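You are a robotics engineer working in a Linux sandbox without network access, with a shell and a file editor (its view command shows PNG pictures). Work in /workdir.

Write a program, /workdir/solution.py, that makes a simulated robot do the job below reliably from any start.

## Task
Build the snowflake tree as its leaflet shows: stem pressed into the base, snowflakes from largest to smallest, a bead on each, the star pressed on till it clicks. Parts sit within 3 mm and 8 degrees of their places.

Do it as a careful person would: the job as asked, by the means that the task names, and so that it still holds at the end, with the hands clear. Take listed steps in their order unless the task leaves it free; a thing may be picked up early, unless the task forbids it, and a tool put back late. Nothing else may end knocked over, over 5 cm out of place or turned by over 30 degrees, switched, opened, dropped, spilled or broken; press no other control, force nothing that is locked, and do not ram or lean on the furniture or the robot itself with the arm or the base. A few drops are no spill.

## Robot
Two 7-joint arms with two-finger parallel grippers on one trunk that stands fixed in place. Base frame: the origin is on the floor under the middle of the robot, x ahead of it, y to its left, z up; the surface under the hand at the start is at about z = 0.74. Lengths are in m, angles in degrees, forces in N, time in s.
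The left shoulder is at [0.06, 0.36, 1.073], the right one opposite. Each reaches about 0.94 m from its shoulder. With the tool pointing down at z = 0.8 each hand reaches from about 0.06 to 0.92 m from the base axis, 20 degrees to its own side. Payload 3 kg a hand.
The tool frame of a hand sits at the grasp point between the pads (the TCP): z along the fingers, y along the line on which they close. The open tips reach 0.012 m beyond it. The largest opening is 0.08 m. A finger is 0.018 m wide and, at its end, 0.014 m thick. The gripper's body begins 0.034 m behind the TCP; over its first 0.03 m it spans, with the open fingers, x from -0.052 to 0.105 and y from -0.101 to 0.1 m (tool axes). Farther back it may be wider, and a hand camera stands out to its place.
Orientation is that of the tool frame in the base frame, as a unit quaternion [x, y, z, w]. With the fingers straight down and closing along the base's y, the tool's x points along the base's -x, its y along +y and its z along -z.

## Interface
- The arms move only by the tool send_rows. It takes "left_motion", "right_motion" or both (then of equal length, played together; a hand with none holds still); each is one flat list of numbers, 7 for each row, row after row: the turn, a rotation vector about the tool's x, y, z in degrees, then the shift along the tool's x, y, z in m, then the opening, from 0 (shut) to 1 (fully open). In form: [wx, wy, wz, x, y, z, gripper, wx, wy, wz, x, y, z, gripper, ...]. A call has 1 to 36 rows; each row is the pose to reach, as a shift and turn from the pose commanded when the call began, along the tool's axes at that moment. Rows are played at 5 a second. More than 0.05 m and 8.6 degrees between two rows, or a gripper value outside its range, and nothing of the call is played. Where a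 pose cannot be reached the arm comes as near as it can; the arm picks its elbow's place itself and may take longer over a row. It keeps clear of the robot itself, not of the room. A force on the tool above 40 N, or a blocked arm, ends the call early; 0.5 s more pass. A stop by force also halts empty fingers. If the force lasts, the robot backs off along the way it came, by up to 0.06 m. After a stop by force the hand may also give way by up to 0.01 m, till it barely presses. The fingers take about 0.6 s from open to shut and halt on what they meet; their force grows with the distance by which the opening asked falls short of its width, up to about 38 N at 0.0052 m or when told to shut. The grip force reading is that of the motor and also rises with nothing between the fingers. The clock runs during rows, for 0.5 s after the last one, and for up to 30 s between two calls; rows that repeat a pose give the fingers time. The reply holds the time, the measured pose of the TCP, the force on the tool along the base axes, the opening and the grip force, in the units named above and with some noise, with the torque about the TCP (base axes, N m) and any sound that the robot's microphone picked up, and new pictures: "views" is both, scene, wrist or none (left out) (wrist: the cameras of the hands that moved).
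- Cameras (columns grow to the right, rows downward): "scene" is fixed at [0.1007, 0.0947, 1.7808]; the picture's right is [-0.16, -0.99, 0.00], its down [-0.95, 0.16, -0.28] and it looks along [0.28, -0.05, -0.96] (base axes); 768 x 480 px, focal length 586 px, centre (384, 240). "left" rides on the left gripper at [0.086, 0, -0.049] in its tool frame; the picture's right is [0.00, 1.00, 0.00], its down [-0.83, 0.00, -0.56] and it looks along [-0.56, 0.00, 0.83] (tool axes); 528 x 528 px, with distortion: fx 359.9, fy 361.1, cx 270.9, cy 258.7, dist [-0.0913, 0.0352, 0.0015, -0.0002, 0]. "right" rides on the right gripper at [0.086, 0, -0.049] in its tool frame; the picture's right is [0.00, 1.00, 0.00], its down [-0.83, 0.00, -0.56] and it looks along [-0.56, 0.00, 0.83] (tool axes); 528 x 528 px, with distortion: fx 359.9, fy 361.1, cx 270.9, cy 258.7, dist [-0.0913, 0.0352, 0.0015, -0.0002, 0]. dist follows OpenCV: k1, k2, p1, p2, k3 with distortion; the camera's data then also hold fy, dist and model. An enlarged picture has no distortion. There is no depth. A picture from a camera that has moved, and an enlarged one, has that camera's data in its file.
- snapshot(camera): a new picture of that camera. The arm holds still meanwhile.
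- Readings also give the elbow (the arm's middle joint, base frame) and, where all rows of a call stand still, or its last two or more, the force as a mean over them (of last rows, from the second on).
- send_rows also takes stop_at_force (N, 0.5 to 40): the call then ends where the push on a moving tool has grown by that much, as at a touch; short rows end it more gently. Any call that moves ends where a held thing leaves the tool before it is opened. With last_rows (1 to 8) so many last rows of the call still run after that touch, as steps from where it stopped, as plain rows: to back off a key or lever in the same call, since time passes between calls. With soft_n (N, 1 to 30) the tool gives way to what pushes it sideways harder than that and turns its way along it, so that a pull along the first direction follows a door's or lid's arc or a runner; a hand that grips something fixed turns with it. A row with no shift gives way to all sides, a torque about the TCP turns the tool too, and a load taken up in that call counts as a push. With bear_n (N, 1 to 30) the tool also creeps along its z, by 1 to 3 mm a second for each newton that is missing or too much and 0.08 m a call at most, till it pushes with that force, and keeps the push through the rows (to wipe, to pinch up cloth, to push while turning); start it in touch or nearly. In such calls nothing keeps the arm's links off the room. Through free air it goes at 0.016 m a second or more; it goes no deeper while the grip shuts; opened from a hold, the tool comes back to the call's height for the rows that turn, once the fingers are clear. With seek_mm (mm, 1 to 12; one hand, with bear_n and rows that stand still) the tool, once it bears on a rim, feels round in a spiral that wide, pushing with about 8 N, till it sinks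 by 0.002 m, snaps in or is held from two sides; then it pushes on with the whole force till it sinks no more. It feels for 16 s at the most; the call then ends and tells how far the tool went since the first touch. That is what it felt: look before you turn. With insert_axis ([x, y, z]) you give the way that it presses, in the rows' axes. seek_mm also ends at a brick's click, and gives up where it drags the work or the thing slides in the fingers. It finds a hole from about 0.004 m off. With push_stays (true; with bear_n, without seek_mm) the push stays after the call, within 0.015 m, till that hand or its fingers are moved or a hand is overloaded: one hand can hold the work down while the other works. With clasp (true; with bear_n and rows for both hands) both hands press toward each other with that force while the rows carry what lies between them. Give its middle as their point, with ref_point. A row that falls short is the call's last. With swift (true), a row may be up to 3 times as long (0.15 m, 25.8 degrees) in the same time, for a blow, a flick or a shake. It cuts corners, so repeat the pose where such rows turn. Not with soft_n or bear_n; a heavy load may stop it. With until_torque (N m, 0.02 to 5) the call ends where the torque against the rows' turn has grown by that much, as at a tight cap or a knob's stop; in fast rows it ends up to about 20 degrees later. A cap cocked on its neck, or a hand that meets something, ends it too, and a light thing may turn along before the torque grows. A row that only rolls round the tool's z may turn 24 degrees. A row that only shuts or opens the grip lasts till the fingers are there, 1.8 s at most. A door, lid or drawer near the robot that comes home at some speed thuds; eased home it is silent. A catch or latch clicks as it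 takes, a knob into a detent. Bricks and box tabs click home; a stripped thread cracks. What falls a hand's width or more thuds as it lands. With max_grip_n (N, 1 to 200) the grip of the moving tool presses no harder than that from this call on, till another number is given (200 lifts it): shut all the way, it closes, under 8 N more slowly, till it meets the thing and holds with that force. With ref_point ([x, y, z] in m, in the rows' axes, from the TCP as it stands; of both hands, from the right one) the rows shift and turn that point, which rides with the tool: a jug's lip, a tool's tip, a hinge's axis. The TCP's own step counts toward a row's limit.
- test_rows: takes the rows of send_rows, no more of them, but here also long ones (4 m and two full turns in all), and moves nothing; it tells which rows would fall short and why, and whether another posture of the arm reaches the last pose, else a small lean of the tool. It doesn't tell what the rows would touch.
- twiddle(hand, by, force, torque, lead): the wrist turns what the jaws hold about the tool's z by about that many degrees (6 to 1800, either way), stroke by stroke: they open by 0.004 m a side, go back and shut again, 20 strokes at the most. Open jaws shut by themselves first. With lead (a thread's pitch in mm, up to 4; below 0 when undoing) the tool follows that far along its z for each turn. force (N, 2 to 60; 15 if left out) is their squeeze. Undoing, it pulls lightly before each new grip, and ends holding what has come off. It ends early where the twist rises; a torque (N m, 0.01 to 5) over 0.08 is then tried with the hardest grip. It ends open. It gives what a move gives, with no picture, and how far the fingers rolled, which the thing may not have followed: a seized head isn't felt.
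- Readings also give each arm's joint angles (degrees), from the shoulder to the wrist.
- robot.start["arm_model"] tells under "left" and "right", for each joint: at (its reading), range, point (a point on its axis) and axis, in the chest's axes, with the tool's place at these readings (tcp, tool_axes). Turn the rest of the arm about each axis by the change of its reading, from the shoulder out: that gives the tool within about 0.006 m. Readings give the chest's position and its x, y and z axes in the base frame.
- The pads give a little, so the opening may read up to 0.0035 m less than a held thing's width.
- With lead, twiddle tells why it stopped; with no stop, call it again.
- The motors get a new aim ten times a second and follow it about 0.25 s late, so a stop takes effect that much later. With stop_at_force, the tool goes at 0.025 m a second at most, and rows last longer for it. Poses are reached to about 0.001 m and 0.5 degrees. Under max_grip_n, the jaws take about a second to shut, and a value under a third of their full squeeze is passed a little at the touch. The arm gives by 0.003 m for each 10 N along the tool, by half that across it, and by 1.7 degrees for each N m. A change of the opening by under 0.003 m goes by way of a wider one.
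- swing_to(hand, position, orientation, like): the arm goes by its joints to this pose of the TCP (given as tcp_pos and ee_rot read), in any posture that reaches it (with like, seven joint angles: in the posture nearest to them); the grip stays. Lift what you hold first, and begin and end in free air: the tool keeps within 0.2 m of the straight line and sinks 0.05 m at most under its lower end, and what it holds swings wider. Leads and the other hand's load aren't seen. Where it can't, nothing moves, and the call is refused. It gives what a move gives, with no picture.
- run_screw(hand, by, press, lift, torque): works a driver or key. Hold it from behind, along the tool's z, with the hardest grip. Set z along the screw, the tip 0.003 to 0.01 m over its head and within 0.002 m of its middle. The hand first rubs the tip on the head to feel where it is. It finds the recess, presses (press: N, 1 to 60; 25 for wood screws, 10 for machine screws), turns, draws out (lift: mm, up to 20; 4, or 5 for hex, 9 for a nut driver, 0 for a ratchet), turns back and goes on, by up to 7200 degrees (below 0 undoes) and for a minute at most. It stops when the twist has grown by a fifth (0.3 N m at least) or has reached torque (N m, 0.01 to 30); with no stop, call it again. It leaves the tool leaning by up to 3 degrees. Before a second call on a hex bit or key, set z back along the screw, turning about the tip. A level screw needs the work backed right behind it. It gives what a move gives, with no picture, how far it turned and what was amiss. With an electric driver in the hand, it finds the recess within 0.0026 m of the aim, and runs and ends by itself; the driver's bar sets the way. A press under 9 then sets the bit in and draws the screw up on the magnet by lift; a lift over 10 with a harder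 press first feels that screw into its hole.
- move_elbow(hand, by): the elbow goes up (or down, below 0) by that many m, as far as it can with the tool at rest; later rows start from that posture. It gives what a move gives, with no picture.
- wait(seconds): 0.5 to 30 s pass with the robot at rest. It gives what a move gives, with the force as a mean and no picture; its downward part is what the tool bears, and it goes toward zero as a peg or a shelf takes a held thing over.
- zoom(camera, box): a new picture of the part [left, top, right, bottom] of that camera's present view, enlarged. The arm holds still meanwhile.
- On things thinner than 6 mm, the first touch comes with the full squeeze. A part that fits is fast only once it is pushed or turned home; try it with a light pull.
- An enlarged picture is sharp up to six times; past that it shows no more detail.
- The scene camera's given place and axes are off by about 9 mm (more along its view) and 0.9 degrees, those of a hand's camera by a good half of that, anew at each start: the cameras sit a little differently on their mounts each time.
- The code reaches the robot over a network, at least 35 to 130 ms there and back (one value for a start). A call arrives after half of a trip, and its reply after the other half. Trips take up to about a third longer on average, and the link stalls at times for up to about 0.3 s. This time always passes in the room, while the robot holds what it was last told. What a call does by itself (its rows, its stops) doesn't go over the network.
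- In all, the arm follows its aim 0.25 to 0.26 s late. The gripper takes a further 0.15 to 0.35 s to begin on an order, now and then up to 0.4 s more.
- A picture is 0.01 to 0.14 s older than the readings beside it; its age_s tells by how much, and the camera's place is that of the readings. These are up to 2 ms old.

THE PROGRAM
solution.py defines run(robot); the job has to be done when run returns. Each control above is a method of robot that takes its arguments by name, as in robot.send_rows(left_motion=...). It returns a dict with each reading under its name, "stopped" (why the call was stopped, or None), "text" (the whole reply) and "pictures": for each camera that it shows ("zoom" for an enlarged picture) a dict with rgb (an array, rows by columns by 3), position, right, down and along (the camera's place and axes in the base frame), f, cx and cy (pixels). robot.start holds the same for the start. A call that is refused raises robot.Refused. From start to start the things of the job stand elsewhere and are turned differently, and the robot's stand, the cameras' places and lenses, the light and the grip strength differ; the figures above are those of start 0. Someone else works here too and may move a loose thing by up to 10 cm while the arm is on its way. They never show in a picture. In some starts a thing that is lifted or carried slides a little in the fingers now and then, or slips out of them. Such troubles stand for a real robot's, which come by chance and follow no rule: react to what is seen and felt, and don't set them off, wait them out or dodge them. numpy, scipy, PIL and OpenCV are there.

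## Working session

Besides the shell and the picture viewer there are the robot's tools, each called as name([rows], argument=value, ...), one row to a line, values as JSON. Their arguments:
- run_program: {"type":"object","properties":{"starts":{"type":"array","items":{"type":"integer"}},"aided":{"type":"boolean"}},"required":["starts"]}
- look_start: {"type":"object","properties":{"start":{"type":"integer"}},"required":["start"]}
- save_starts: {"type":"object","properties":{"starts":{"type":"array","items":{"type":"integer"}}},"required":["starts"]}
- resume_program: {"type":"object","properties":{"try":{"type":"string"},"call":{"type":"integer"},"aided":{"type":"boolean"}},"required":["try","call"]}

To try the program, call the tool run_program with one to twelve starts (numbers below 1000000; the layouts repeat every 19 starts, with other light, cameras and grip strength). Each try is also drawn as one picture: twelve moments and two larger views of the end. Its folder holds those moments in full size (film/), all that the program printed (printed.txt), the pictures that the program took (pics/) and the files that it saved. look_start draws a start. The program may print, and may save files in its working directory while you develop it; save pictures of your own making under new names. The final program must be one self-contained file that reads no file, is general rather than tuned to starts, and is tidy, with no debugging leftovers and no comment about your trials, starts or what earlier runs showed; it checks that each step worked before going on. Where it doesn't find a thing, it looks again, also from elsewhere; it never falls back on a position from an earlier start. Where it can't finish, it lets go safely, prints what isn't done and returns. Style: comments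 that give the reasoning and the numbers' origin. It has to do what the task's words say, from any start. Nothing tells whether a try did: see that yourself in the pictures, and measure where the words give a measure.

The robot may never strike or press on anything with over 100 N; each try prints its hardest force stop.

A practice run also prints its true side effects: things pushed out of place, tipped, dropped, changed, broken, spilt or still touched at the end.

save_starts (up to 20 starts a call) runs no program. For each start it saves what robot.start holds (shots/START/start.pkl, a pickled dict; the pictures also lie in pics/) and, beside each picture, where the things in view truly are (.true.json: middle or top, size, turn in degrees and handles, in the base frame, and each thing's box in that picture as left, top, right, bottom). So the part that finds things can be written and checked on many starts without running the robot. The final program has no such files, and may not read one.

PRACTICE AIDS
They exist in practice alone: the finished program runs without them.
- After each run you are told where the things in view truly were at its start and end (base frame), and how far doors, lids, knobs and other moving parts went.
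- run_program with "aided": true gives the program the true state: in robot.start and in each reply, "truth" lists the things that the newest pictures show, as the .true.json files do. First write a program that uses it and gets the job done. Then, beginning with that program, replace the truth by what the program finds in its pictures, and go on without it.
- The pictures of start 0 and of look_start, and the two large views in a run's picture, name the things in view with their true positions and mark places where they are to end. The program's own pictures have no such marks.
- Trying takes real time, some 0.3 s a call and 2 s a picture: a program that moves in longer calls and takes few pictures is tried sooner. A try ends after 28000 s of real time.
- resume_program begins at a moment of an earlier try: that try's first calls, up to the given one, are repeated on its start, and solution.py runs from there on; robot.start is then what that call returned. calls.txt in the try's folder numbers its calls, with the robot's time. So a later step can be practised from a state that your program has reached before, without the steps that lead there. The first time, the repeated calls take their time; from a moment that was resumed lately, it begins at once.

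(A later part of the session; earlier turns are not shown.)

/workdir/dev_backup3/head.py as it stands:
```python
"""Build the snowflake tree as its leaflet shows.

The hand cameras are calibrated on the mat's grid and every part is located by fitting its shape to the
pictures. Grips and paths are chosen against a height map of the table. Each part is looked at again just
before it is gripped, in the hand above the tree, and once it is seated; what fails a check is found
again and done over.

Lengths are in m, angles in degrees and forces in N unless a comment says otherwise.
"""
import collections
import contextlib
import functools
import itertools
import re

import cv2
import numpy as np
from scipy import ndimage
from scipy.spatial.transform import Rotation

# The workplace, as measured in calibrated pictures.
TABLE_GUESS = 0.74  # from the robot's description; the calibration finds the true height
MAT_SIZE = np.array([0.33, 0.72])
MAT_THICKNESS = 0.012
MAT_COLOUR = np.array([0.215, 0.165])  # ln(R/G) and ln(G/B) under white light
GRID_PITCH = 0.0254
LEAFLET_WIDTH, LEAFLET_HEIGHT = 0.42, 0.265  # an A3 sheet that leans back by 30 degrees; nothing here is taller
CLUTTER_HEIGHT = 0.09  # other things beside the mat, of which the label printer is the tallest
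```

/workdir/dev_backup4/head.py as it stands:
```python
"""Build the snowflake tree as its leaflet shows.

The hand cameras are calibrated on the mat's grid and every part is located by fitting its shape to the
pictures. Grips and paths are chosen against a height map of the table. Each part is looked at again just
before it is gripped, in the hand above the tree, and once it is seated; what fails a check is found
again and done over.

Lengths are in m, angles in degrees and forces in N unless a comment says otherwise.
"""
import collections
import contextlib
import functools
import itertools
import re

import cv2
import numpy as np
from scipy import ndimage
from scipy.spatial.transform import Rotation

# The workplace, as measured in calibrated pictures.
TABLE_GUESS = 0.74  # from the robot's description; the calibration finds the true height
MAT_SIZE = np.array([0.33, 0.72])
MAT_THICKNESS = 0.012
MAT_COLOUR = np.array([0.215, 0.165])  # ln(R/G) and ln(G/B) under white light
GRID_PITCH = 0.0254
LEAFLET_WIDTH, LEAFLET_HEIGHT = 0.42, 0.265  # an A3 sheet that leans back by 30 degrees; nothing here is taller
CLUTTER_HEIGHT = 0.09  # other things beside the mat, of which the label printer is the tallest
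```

```bash
cd /workdir; ls; ls dev; wc -l dev/head.py dev/p*.py dev/debug.py dev/exp.py; ls runs | tail -30
```

```text
dev
dev_backup1
dev_backup2
dev_backup3
dev_backup4
pics
runs
shots
solution.py
start0
worlds
worlds_old
build.sh
chroma.py
colors.py
debug.py
e1.py
e2.py
e3.py
e4.py
e5.py
e6.py
e7.py
e8.py
ed.py
exp.py
head.py
lib0.py
lib1.py
mont.py
off.py
off2.py
p1_pictures.py
p2_calib.py
p3_shapes.py
p4_world.py
p5_arm.py
p6_plan.py
p7_scout.py
p8_job.py
qs.py
t1.py
t10.py
t11.py
t12.py
t13.py
t14.py
t15.py
t16.py
t17.py
t18.py
t19.py
t2.py
t20.py
t21.py
t22.py
t23.py
t24.py
t25.py
t26.py
t27.py
t28.py
t29.py
t3.py
t30.py
t31.py
t32.py
t33.py
t34.py
t35.py
t36.py
t37.py
t4.py
t5.py
t6.py
t7.py
t8.py
t9.py
yaws.py
    30 dev/head.py
   194 dev/p1_pictures.py
    87 dev/p2_calib.py
   243 dev/p3_shapes.py
   263 dev/p4_world.py
   308 dev/p5_arm.py
   140 dev/p6_plan.py
   278 dev/p7_scout.py
   506 dev/p8_job.py
   100 dev/debug.py
    46 dev/exp.py
  2195 total
017_start3
017_start5
017_start6
017_start7
017_start9
018_start0
018_start10
018_start14
018_start4
018_start7
018_start9
019_start20
019_start21
019_start25
019_start26
019_start28
019_start31
020_start9
021_start23
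021_start30
021_start34
021_start36
021_start37
021_start47
022_start13
022_start23
022_start36
022_start37
022_start47
022_start8
```

```bash
cd /workdir; cat dev/p8_job.py
```

```text
# ------------------------------------------------------------------ the job

TRIES = 10
GRIP_FORCE = {"flake": 25, "bead": 15, "stem": 200, "star": 200}  # 200 is no limit: these two are pressed


def seat_of(shape, level=0):
    """A part's place in the tree's frame. The collar is 24 mm high, a flake 4 mm and a bead 15 mm.

    The leaflet's view from above has the green flakes' tips and the star along the mat, and the white
    flakes' tips between the green ones.
    """
    height = {"stem": 0.0, "flake": 0.026 + 0.019 * level, "bead": 0.0355 + 0.019 * level, "star": 0.193}[shape.kind]
    return pose(turn_about("z", 90 if shape.colour in ("green", "gold") else 0), UP * height)


def askew(shape, seat):
    """How far a flake or the star is turned from the way that the leaflet shows."""
    return wrapped(bearing(seat[:3, 0]) - bearing(seat_of(shape)[:3, 0]), shape.step) if shape.step else 0.0


def entry_of(shape, level=0):
    """How far over its seat a part is when it just meets the base or the stem's tip."""
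    return -STEM.bottom if shape is STEM else STEM.top - seat_of(shape, level)[2, 3] - shape.bottom


STEPS = ([("stem", STEM, 0)] + [(f"{shape.kind} {level + 1}", shape, level) for level, flake in enumerate(FLAKES)
                                for shape in (flake, BEAD)] + [("star", STAR, 0)])
FINISHED_TREE = alone(BASE) + [(shape, seat_of(shape, level)) for _, shape, level in STEPS[:-1]]


class Builder(Scout):
    """Handles the parts, and sets right what goes wrong with them."""

    def __init__(self, robot):
        super().__init__(robot)
        self.troubles = Mishap, robot.Refused
        self.plan = None  # the one under way
        self.failed = []  # those that ended in a mishap
        self.handy = []  # beads that can wait where they lie
        self.home = None  # where the tree belongs while it is moved aside

    @property
    def steps_left(self):
        return STEPS[max(len(self.world.built) - 1, 0):]

    # ---- taking and carrying

    def choose(self, parts, target):
        """A plan for the nearest of these parts that can be set down quietly, else for any; or None."""
        loud = None
        for part in sorted(parts, key=lambda part: apart(part.place[:3, 3], target.seat[:3, 3])):
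            for plan in plans(self.arms, part, self.world.heights(part), target, self.failed)[:8]:
                if self.reaches(plan.arm, shifted(plan.hand, UP * 0.06), plan.hand,
                                shifted(plan.end, UP * (target.most_fall + 0.03)), shifted(plan.end, UP * plan.fall)):
                    if plan.fall < QUIET_FALL + 0.005:
                        return plan
                    loud = loud or plan
                    break
        return loud

    def grip(self, plan):
        """Shut the fingers on the part. False if it has shifted so far that the grip has to be chosen anew."""
        self.plan = plan
        part, arm, hand, shape = plan.part, plan.arm, plan.hand, plan.part.shape
        placing = np.linalg.inv(hand) @ part.place
        above = UP * max(0.04, apply(part.place, shape.corners)[:, 2].max() + 0.027 - hand[2, 3])
        self.go(arm, hand, above[2])
        arm.set_fingers(plan.width + SLACK)
        shift, turn = self.inspect(arm, part)
        if shift > 0.003 or turn > 12:
            return False
        if shape is BEAD:
            hand = shifted(hand, part.place[:3, 3] - apply(hand, placing[:3, 3]))
        else:
            hand = part.place @ np.linalg.inv(placing)
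        arm.settle(shifted(hand, above))
        # Slowly where a finger could meet the mat or the table, which do not give.
        touched = arm.feel_to(shifted(hand, UP * 0.015), 0.004) or arm.leant or arm.feel_to(hand, 0.0012)
        if arm.leant or touched and arm.hand[2, 3] > hand[2, 3] + 0.003:
            raise Mishap("the hand met something on the way down")
        arm.settle(pose(hand[:3, :3], [*hand[:2, 3], np.clip(arm.hand[2, 3], hand[2, 3], hand[2, 3] + 0.001)]))
        if not self.is_still_there(arm, part):
            arm.line(shifted(arm.hand, above))
            self.failed.append(plan)
            return False
        tips = apply(hand, finger_skin(round(arm.gap * 1000)))[:, 2].min()
        if shape is not BEAD and tips < self.world.level_at(hand[:3, 3]) + TIP_ROOM + 0.001:
            # A thin part that lies on the ground needs every millimetre of the pads: feel for the ground.
            arm.feel_to(shifted(hand, -UP * 2 * TIP_ROOM), 0.0007)
            arm.line(shifted(arm.hand, UP * 0.0005))
        arm.set_fingers(0.0, GRIP_FORCE[shape.kind])
        least = BEAD.top - BEAD.bottom if shape is BEAD else plan.width
        if not least - 0.0045 < arm.gap < plan.width + 0.003:  # the pads give by up to 3.5 mm
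            raise Mishap(f"the fingers closed to {arm.gap * 1000:.0f} mm, not on its {plan.width * 1000:.0f} mm")
        arm.load = Load(part, np.linalg.inv(arm.hand) @ part.place, arm.gap, arm.hand)
        if shape.kind != "flake":  # closing draws the part into the middle between the pads
            arm.load.placing[1, 3] -= arm.load.placing[1, 3] if shape is BEAD else arm.load.held_point[1]
        if shape is BEAD and arm.gap < least + 0.001:  # by its flat ends
            arm.load.placing[:3, :3] = turn_about("x", 90)
        self.world.forget(part)
        return True

    def pick(self, plan):
        """Grip the part and lift it off its post. False if the grip has to be chosen anew."""
        if not self.grip(plan):
            return False
        arm = plan.arm
        if arm.line(shifted(arm.hand, UP * 0.025), 0.005, stop_at_force=12):
            arm.line(arm.load.taken_at, 0.005, stop_at_force=12)
            arm.set_fingers(plan.width + SLACK)
            raise Mishap("it does not come free")
        return True

    def show_star(self, arm):
        """The hand's own camera sees only the star's edge, so turn its face to the parked camera for a look."""
        straight = arm.hand
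        face = bearing((straight @ arm.load.placing)[:3, 1])
        away = wrapped(bearing(self.other(arm).hand[:3, 3] - straight[:3, 3]) - face, 180)
        turned = pose(turn_about("z", away - np.clip(away, -35, 35)) @ straight[:3, :3], straight[:3, 3])
        if arm.strain(turned) < np.inf:
            arm.line(turned)
        points = framing(STAR, arm.hand @ arm.load.placing)
        self.inspect_load(arm, [self.watch(arm, points), arm.look(points)])
        arm.line(straight)

    def bring(self, arm, target_of, entry, at_tree=True):
        """Hold the load true over its seat, 4 mm above where it starts to engage (`entry` over the seat).

        Returns the hand pose that seats it and how far above that the hand has to stop.
        """
        load = arm.load

        def aim(**costs):
            _, hand, fall = target_of().best_hand(arm, load.shape, load.placing, load.gap + 0.001, arm.hand, **costs)
            if hand is None:
                raise Mishap("it lies in the fingers so that it cannot be seated")
            return hand, fall

        def look(below):
            points = framing(load.shape, arm.hand @ load.placing)
            if load.shape is STEM:  # its foot matters, and the base's hole
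                points = points[STEM.corners[:, 2] < 0.03]
            points = np.vstack([points, points - UP * below])
            views = [arm.look(points)]
            if load.shape is STAR or arm.hand[2, 2] > -0.6:  # the hand's own camera then sees too little
                views.append(self.watch(arm, points))
            self.inspect_load(arm, views)
            return views

        for _ in range(3):
            hand, fall = aim()
            self.go(arm, shifted(hand, UP * fall), entry + 0.018 - fall)
            if load.shape is STAR and abs(load.placing[1, 1]) > 0.7:
                self.show_star(arm)
            views = look(0.03)
            if not at_tree or self.inspect_tree(views):
                break
            arm.line(shifted(arm.hand, UP * 0.03))
            self.find_tree_again()
        else:
            raise Mishap("the tree cannot be made out under it")
        for _ in range(4):
            hand, fall = aim(cost_per_degree=1)  # now that it is there, the hand keeps its heading if it can
            shift, turn = difference(arm.hand @ load.placing, shifted(hand, UP * (entry + 0.004)) @ load.placing)
            if shift < 0.0012 and turn < (4 if load.shape is BEAD else 2):
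                return hand, fall
            if turn > 5:  # a large turn swings the part down, so it is made higher up
                arm.line(shifted(hand, UP * (entry + 0.018)))
            arm.settle(shifted(hand, UP * (entry + 0.004)), 0.0006)
            look(0.01)
        raise Mishap("it does not stay put in the fingers")

    def let_go(self, arm, above):
        """Open, and draw the hand straight up to that height."""
        arm.set_fingers(min(arm.gap + SLACK, FULL_OPENING))
        arm.line(shifted(arm.hand, UP * max(above - arm.hand[2, 3], 0.0)), 0.015)

    # ---- putting parts on the tree

    def tree_target(self, shape, level=0):
        """The seat, moved under the stem's tip as that sways."""
        world = self.world
        # A threaded part may be let go once it is 15 mm down the stem.
        most_fall = 0.002 if shape in (STEM, STAR) else entry_of(shape, level) - 0.015
        return Target(shifted(world.tree @ seat_of(shape, level), world.sway), world.heights(), most_fall)

    def thread(self, arm, level):
        """Thread the load on the stem, take it down as far as the hand can go and let go."""
        world, load, shape = self.world, arm.load, arm.load.shape
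        entry = entry_of(shape, level)
        for _ in range(4):
            hand, fall = self.bring(arm, lambda: self.tree_target(shape, level), entry)
            # On the tip it would tilt in the fingers under less force than can be felt, so look as well.
            stopped = arm.line(shifted(hand, UP * (entry - 0.010)), 0.002, stop_at_force=TOUCH)
            shift, turn = self.inspect_load(arm, [arm.look(framing(shape, arm.hand @ load.placing))])
            if not stopped and shift < 0.003 and turn < (12 if shape is BEAD else 5):
                break
            arm.line(shifted(arm.hand, UP * 0.025), 0.005)
        else:
            raise Mishap("it does not go onto the stem")
        # The way down ends on the upright, which also sets a swaying stem straight.
        arm.feel_to(shifted(hand, UP * max(fall, 0.001) - world.sway), 0.004)
        self.let_go(arm, world.tree[2, 3] + STEM.top + 0.045)

    def press_home(self, arm):
        """Press the stem into the base, or the star onto the stem, till it clicks."""
        world, shape = self.world, arm.load.shape
        entry = entry_of(shape)
        for _ in range(4):
            hand, _ = self.bring(arm, lambda: self.tree_target(shape), entry)
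            arm.line(shifted(hand, UP * 0.002), 0.001, stop_at_force=TOUCH + 1)
            if arm.hand[2, 3] - hand[2, 3] > entry - 0.005:  # on the rim: feel round for the hole
                arm.send([arm.hand] * 5, bear_n=8, seek_mm=3, insert_axis=(-UP @ arm.hand[:3, :3]).tolist())
            if arm.hand[2, 3] - hand[2, 3] < entry - 0.005:
                # The click comes at 8 to 15 N. The arm gives 3 mm for each 10 N, hence the long stroke.
                for force in (16, 24, 32):
                    if not arm.clicked:
                        arm.line(shifted(arm.hand, UP * (hand[2, 3] - 0.012 - arm.hand[2, 3])), 0.0007,
                                 stop_at_force=force)
            if arm.clicked:
                break
            arm.line(shifted(hand, UP * (entry + 0.018)), 0.004)
        else:
            raise Mishap("it does not click home")
        self.let_go_upright(arm)

    def let_go_upright(self, arm, turn=0.0):
        """Bring the held stem or star over the base's hole, turn it by so much, and let go."""
        world, load = self.world, arm.load
        held = apply(arm.hand, load.held_point)
        upright = pose(turn_about("z", turn), [*world.tree[:2, 3], held[2]]) @ shifted(arm.hand, -held)
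        arm.line(upright, 0.001, stop_at_force=8)
        world.sway = np.zeros(3)
        self.let_go(arm, (world.tree @ seat_of(load.shape))[2, 3] + load.shape.top + 0.045)

    def check_seat(self, views):
        """Look for the next part on the tree. True if it is there: then it counts as built, or as loose if amiss."""
        world, (name, shape, level) = self.world, self.steps_left[0]
        seat = seat_of(shape, level)
        place, quality = fit(alone(bare_stem(0.024) if shape is STEM else shape), world.swayed_tree @ seat, views,
                             [3, 3, 8, 1.5, 1.5, 4], spins(10, 20, 30) if shape.step else (), reach=0.006)
        found = np.linalg.inv(world.swayed_tree @ seat) @ place
        if quality < GOOD_FIT or apart(found[:3, 3], (0, 0)) > 0.005 or found[2, 3] < -0.006:
            return False
        if self.plan.arm.clicked if shape in (STEM, STAR) else found[2, 3] < 0.006:
            world.built.append((shape, seat @ pose(turn_about("z", bearing(found[:3, 0]) if shape.step else 0))))
        else:
            print(f"{name}: it is on the tree, but not in its seat")
            world.loose.append(Part(self.plan.part.name, shape, place))
        return True

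    def put_on(self):
        """One try at putting the next part on the tree."""
        world, (name, shape, level) = self.world, self.steps_left[0]
        if all(part.shape is not shape for part in world.loose):
            self.sweep()
        parts = [part for part in world.loose if part.shape is shape]
        if not parts:
            raise GiveUp(f"{name} is not found")
        plan = self.choose(parts, self.tree_target(shape, level))
        if plan is None:
            if not (self.set_aside(parts) or self.move_tree_off(parts)):
                raise GiveUp(f"no hand can bring {name} to the tree")
        elif self.pick(plan):
            arm = plan.arm
            arm.clicked = False
            if shape in (STEM, STAR):
                self.press_home(arm)
            else:
                self.thread(arm, level)
            points = np.vstack([framing(shape, world.tree @ seat_of(shape, level)),
                                apply(world.tree, ring(0.01, STEM.top))])
            views = [arm.look(points)] + ([self.watch(arm, points)] if shape is STAR else [])
            if not self.check_seat(views):
                raise Mishap("it is not seen in its seat")
            if shape is not STAR:
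                self.inspect_tree(views)

    # ---- the finishing touches

    def straighten(self):
        """Take the tree by its star and stand it upright, with the star facing as the leaflet shows."""
        seat = self.world.built[-1][1]
        plan = self.choose([Part("tree", STAR, self.world.swayed_tree @ seat)], self.tree_target(STAR))
        if plan and self.grip(plan):
            self.let_go_upright(plan.arm, -askew(STAR, seat))

    def turn_flake(self, shape, seat):
        """Take a tip of a flake on the tree between the fingers, as in a fork, and lead it round to its place."""
        place, room = self.world.swayed_tree @ seat, widened(self.world.heights(built=alone(BASE)), 0.01)
        width = 0.29 * shape.radius  # of the diamond, which begins at 0.66 of the radius
        # Leaning by 45 degrees, with their leading corner level with the flake, the fingers pass the flakes
        # above and below it with 4 mm to spare.
        corner, back = pose(place=[0.009, 0, -0.012]), pose(place=-UP * 0.05)
        forks = [pose(hand_turn(tip, -45), towards(tip) * (0.66 * shape.radius + 0.003)) @ corner
                 for tip in range(0, 360, 60)]
        for arm, fork in sorted(itertools.product(self.arms, forks), key=lambda way: way[0].strain(place @ way[1])):
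            arc = [place @ pose(turn_about("z", turn)) @ fork for turn in np.linspace(0, -askew(shape, seat), 12)]
            if all(arm.strain(hand) < 5 and arm.rise_needed(hand, room, 0.03) < 0 for hand in arc) \
                    and self.reaches(arm, arc[0] @ back, arc[0], arc[-1]):
                self.go(arm, arc[0] @ back)
                arm.set_fingers(width + 0.007)
                arm.settle(arc[0] @ pose(place=-UP * 0.025))
                if not arm.feel_to(arc[0], 0.002):
                    arm.settle(arc[0])
                    arm.set_fingers(width + 0.001)  # squeezing the diamond's wedge would push the tree away
                    arm.send(arc + arc[-1:], stop_at_force=TOUCH + 2)
                    arm.set_fingers(width + 0.007)
                arm.line(arm.hand @ back, 0.005)
                return
        raise GiveUp("no hand gets at a flake that has been knocked round")

    def true_up(self):
        """One round of checking the finished tree and setting it right. True if nothing was amiss.

        The job allows 3 mm and 8 degrees, of which a third is left for the errors of measuring. The stem's
        play in the base alone is 3 mm at the star, and a part that falls on the tree may turn a flake.
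        """
        world = self.world
        try:
            self.inspect_finished()
        except Mishap:
            self.find_tree_again()
            return False
        turned = [(shape, seat) for shape, seat in world.built if abs(askew(shape, seat)) > 5.3]
        if np.linalg.norm(world.sway) > 0.0016 or turned and turned[-1][0] is STAR:
            self.straighten()
        elif turned:
            self.turn_flake(*turned[0])  # those above it may turn along, so the lowest comes first
        else:
            return True
        return False

    # ---- moving parts about, and setting mishaps right

    def free_seat(self, shape, side):
        """A place on the mat with room for the flat part and the fingers, before the tree and toward that side."""
        world = self.world
        turn, lift = rests(shape)[-1][:2]
        room = world.room_on_mat(world.heights() + within(world.tree[:3, 3], 0.1))
        handy = world.tree[:2, 3] + [-0.11, 0.1 * np.sign(side[1] - world.tree[1, 3])]
        costs = np.linalg.norm(CELL_PLACES - handy, axis=-1) + 20 * np.maximum(shape.radius + 0.025 - room, 0)
        return pose(turn, [*CELL_PLACES.reshape(-1, 2)[np.argmin(costs)], world.mat[2, 3] + lift])

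    def aside_target(self, part):
        """A bead that is tipped by less than 44 degrees drops onto its flat end, and a tipped star onto its face."""
        seat, heights = self.free_seat(part.shape, part.place[:3, 3]), self.world.heights(part)
        if part.shape is not STAR:
            return Target(seat, heights, 0.008, (0, 20, 35, 90) if part.shape is BEAD else (0,))

        def cost_from(place):
            found = plans(self.arms, Part(part.name, STAR, place), heights, self.tree_target(STAR))
            return found[0].cost if found else np.inf

        # A hand has to lean far over a lying star's top to seat it, so it matters which way that points.
        seats = [pose(turn_about("z", turn) @ seat[:3, :3], seat[:3, 3]) for turn in range(0, 360, 30)]
        return Target(min(seats, key=cost_from), heights, 0.04, (0, 30, 60))

    def set_aside(self, parts):
        """Move one of these parts to where it is easier to bring to the tree. False if no hand gets at any."""
        target = self.aside_target(parts[0])
        plan = None if parts[0].shape is STEM else self.choose(parts, target)  # a stem is no easier elsewhere
        if plan and self.pick(plan):
            hand, fall = self.bring(plan.arm, lambda: target, target.most_fall, at_tree=False)
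            plan.arm.feel_to(shifted(hand, UP * max(fall - TIP_ROOM, 0.0005)), 0.0012)
            self.let_go(plan.arm, plan.arm.hand[2, 3] + 0.05)
            self.find_again(plan.part, plan.arm)
        return plan is not None

    def move_tree(self, spot):
        """Lift the tree 5 mm by its stem or star, and set it down there. False if no hand can."""
        world = self.world
        shape = STEM if self.steps_left else STAR
        top = Part("tree", shape, world.swayed_tree @ seat_of(shape))
        way = (spot - world.tree[:3, 3]) * [1, 1, 0]
        plan = self.choose([top], Target(shifted(top.place, way), world.heights(built=[]), 0.002))
        if plan and self.grip(plan):
            arm, taken_at = plan.arm, plan.arm.hand
            for offset in (UP * 0.005, way + UP * 0.005, way):
                arm.line(shifted(taken_at, offset), 0.003, stop_at_force=10)
            world.tree[:2, 3] += (arm.hand - taken_at)[:2, 3]
            self.let_go(arm, top.place[2, 3] + shape.top + 0.045)
            self.find_tree_again()
        return plan is not None

    def move_tree_off(self, parts):
        """Make room for hand and forearm at a part that has fallen close to the tree. False if that is no help."""
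        world, start = self.world, self.world.tree[:3, 3].copy()
        part = min(parts, key=lambda part: apart(part.place[:3, 3], start))
        if len(world.built) < 2 or apart(part.place[:3, 3], start) < 0.01:
            return False
        room = world.room_on_mat(world.heights(part, built=[]))
        needed = min(FLAKES[0].radius + 0.005, room[cell_of(start)] - CELL)
        target = self.aside_target(part)
        ways = [towards(way) * distance for distance in (0.06, 0.11) for way in range(0, 360, 30)]
        for way in sorted(ways, key=lambda way: -apart(start + way, part.place[:3, 3])):
            moved = [(shape, shifted(seat, way @ world.tree[:3, :3])) for shape, seat in world.built]
            if (room[cell_of(np.linspace(start, start + way, 20))].min() >= needed
                    and plans(self.arms, part, world.heights(part, moved), target)):
                self.home = start if self.home is None else self.home
                if self.move_tree(start + way):
                    return True
        return False

    def make_room(self):
        """Move the beads that could not be reached once the whole tree stands beside them."""
        world = self.world
        for _ in range(TRIES):
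            target = self.tree_target(BEAD, len(FLAKES) - 1)
            beads = [part for part in world.loose if part.shape is BEAD and part not in self.handy]
            boxed_in = [part for part in beads if not plans(self.arms, part, world.heights(part, FINISHED_TREE), target)]
            self.handy += [part for part in beads if part not in boxed_in]
            if not boxed_in:
                return
            with self.mending():
                if not self.set_aside(boxed_in):  # their turn may come while the tree is low
                    self.handy += boxed_in

    def put_down(self, arm):
        """Lower the load as it was taken and let go: stem and star onto their holders, the others onto the mat."""
        load, hand = arm.load, arm.load.taken_at
        if load.shape not in (STEM, STAR):
            hand = shifted(hand, (self.free_seat(load.shape, hand[:3, 3]) - hand @ load.placing)[:3, 3])
        self.go(arm, hand, 0.04)
        arm.feel_to(hand, 0.002)

    def free_hand(self, arm):
        """Leave the hand empty and 5 cm over what it worked on."""
        for _ in range(2):
            if arm.load and arm.load.name != "tree":
                with contextlib.suppress(*self.troubles):
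                    self.put_down(arm)
                    break
        self.let_go(arm, arm.hand[2, 3] + 0.05)

    @contextlib.contextmanager
    def mending(self):
        """After a mishap in the block, free the hand and find the part again."""
        self.plan = None
        try:
            yield
        except self.troubles as trouble:
            print(f"{self.plan.part.name if self.plan else 'between grips'}: {trouble}")
            if self.plan:
                self.failed.append(self.plan)
                self.free_hand(self.plan.arm)
                with contextlib.suppress(*self.troubles):
                    self.find_again(self.plan.part, self.plan.arm)

    def find_again(self, part, arm):
        """Look round where the part lay or left the hand, which may be on the tree, and then everywhere."""
        world = self.world
        if part.name == "tree":
            self.find_tree_again()
            return
        spot = part.place[:3, 3] if part in world.loose else arm.hand[:3, 3]
        world.forget(part)
        self.unfound.append((part.name, part.shape))
        views = self.look_round(spot, 0.30)
        if part.shape is self.steps_left[0][1] and apart(spot, world.tree[:3, 3]) < 0.1 and self.check_seat(views):
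            self.unfound.pop()
        else:
            self.search(views, within(spot, 0.2))
            self.sweep()

    def build(self):
        self.survey()
        for step in STEPS:
            for _ in range(TRIES):
                if step in self.steps_left:
                    self.make_room()
                    with self.mending():
                        self.put_on()
            if step in self.steps_left:
                raise GiveUp(f"{step[0]} would not go on")
            for _ in range(3):
                if self.home is not None and apart(self.home, self.world.tree[:3, 3]) > 0.002:
                    with self.mending():
                        self.move_tree(self.home)
            self.home = None
        for _ in range(2 * TRIES):
            with self.mending():
                if self.true_up():
                    return
        raise GiveUp("the finished tree could not be set true")

    def stand_back(self):
        """Leave both hands empty and clear of the work."""
        for arm in sorted(self.arms, key=lambda arm: arm in self.parked):
            with contextlib.suppress(*self.troubles):
                if arm.load:
                    self.free_hand(arm)
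                self.park(arm)


def run(robot):
    builder = Builder(robot)
    try:
        builder.build()
        print("The tree is built.")
    except (GiveUp, Mishap, robot.Refused) as reason:
        left = ", ".join(name for name, _, _ in builder.steps_left) or "the last check"
        print(f"Stopped, because {reason}. Not done: {left}.")
    finally:
        builder.stand_back()
```

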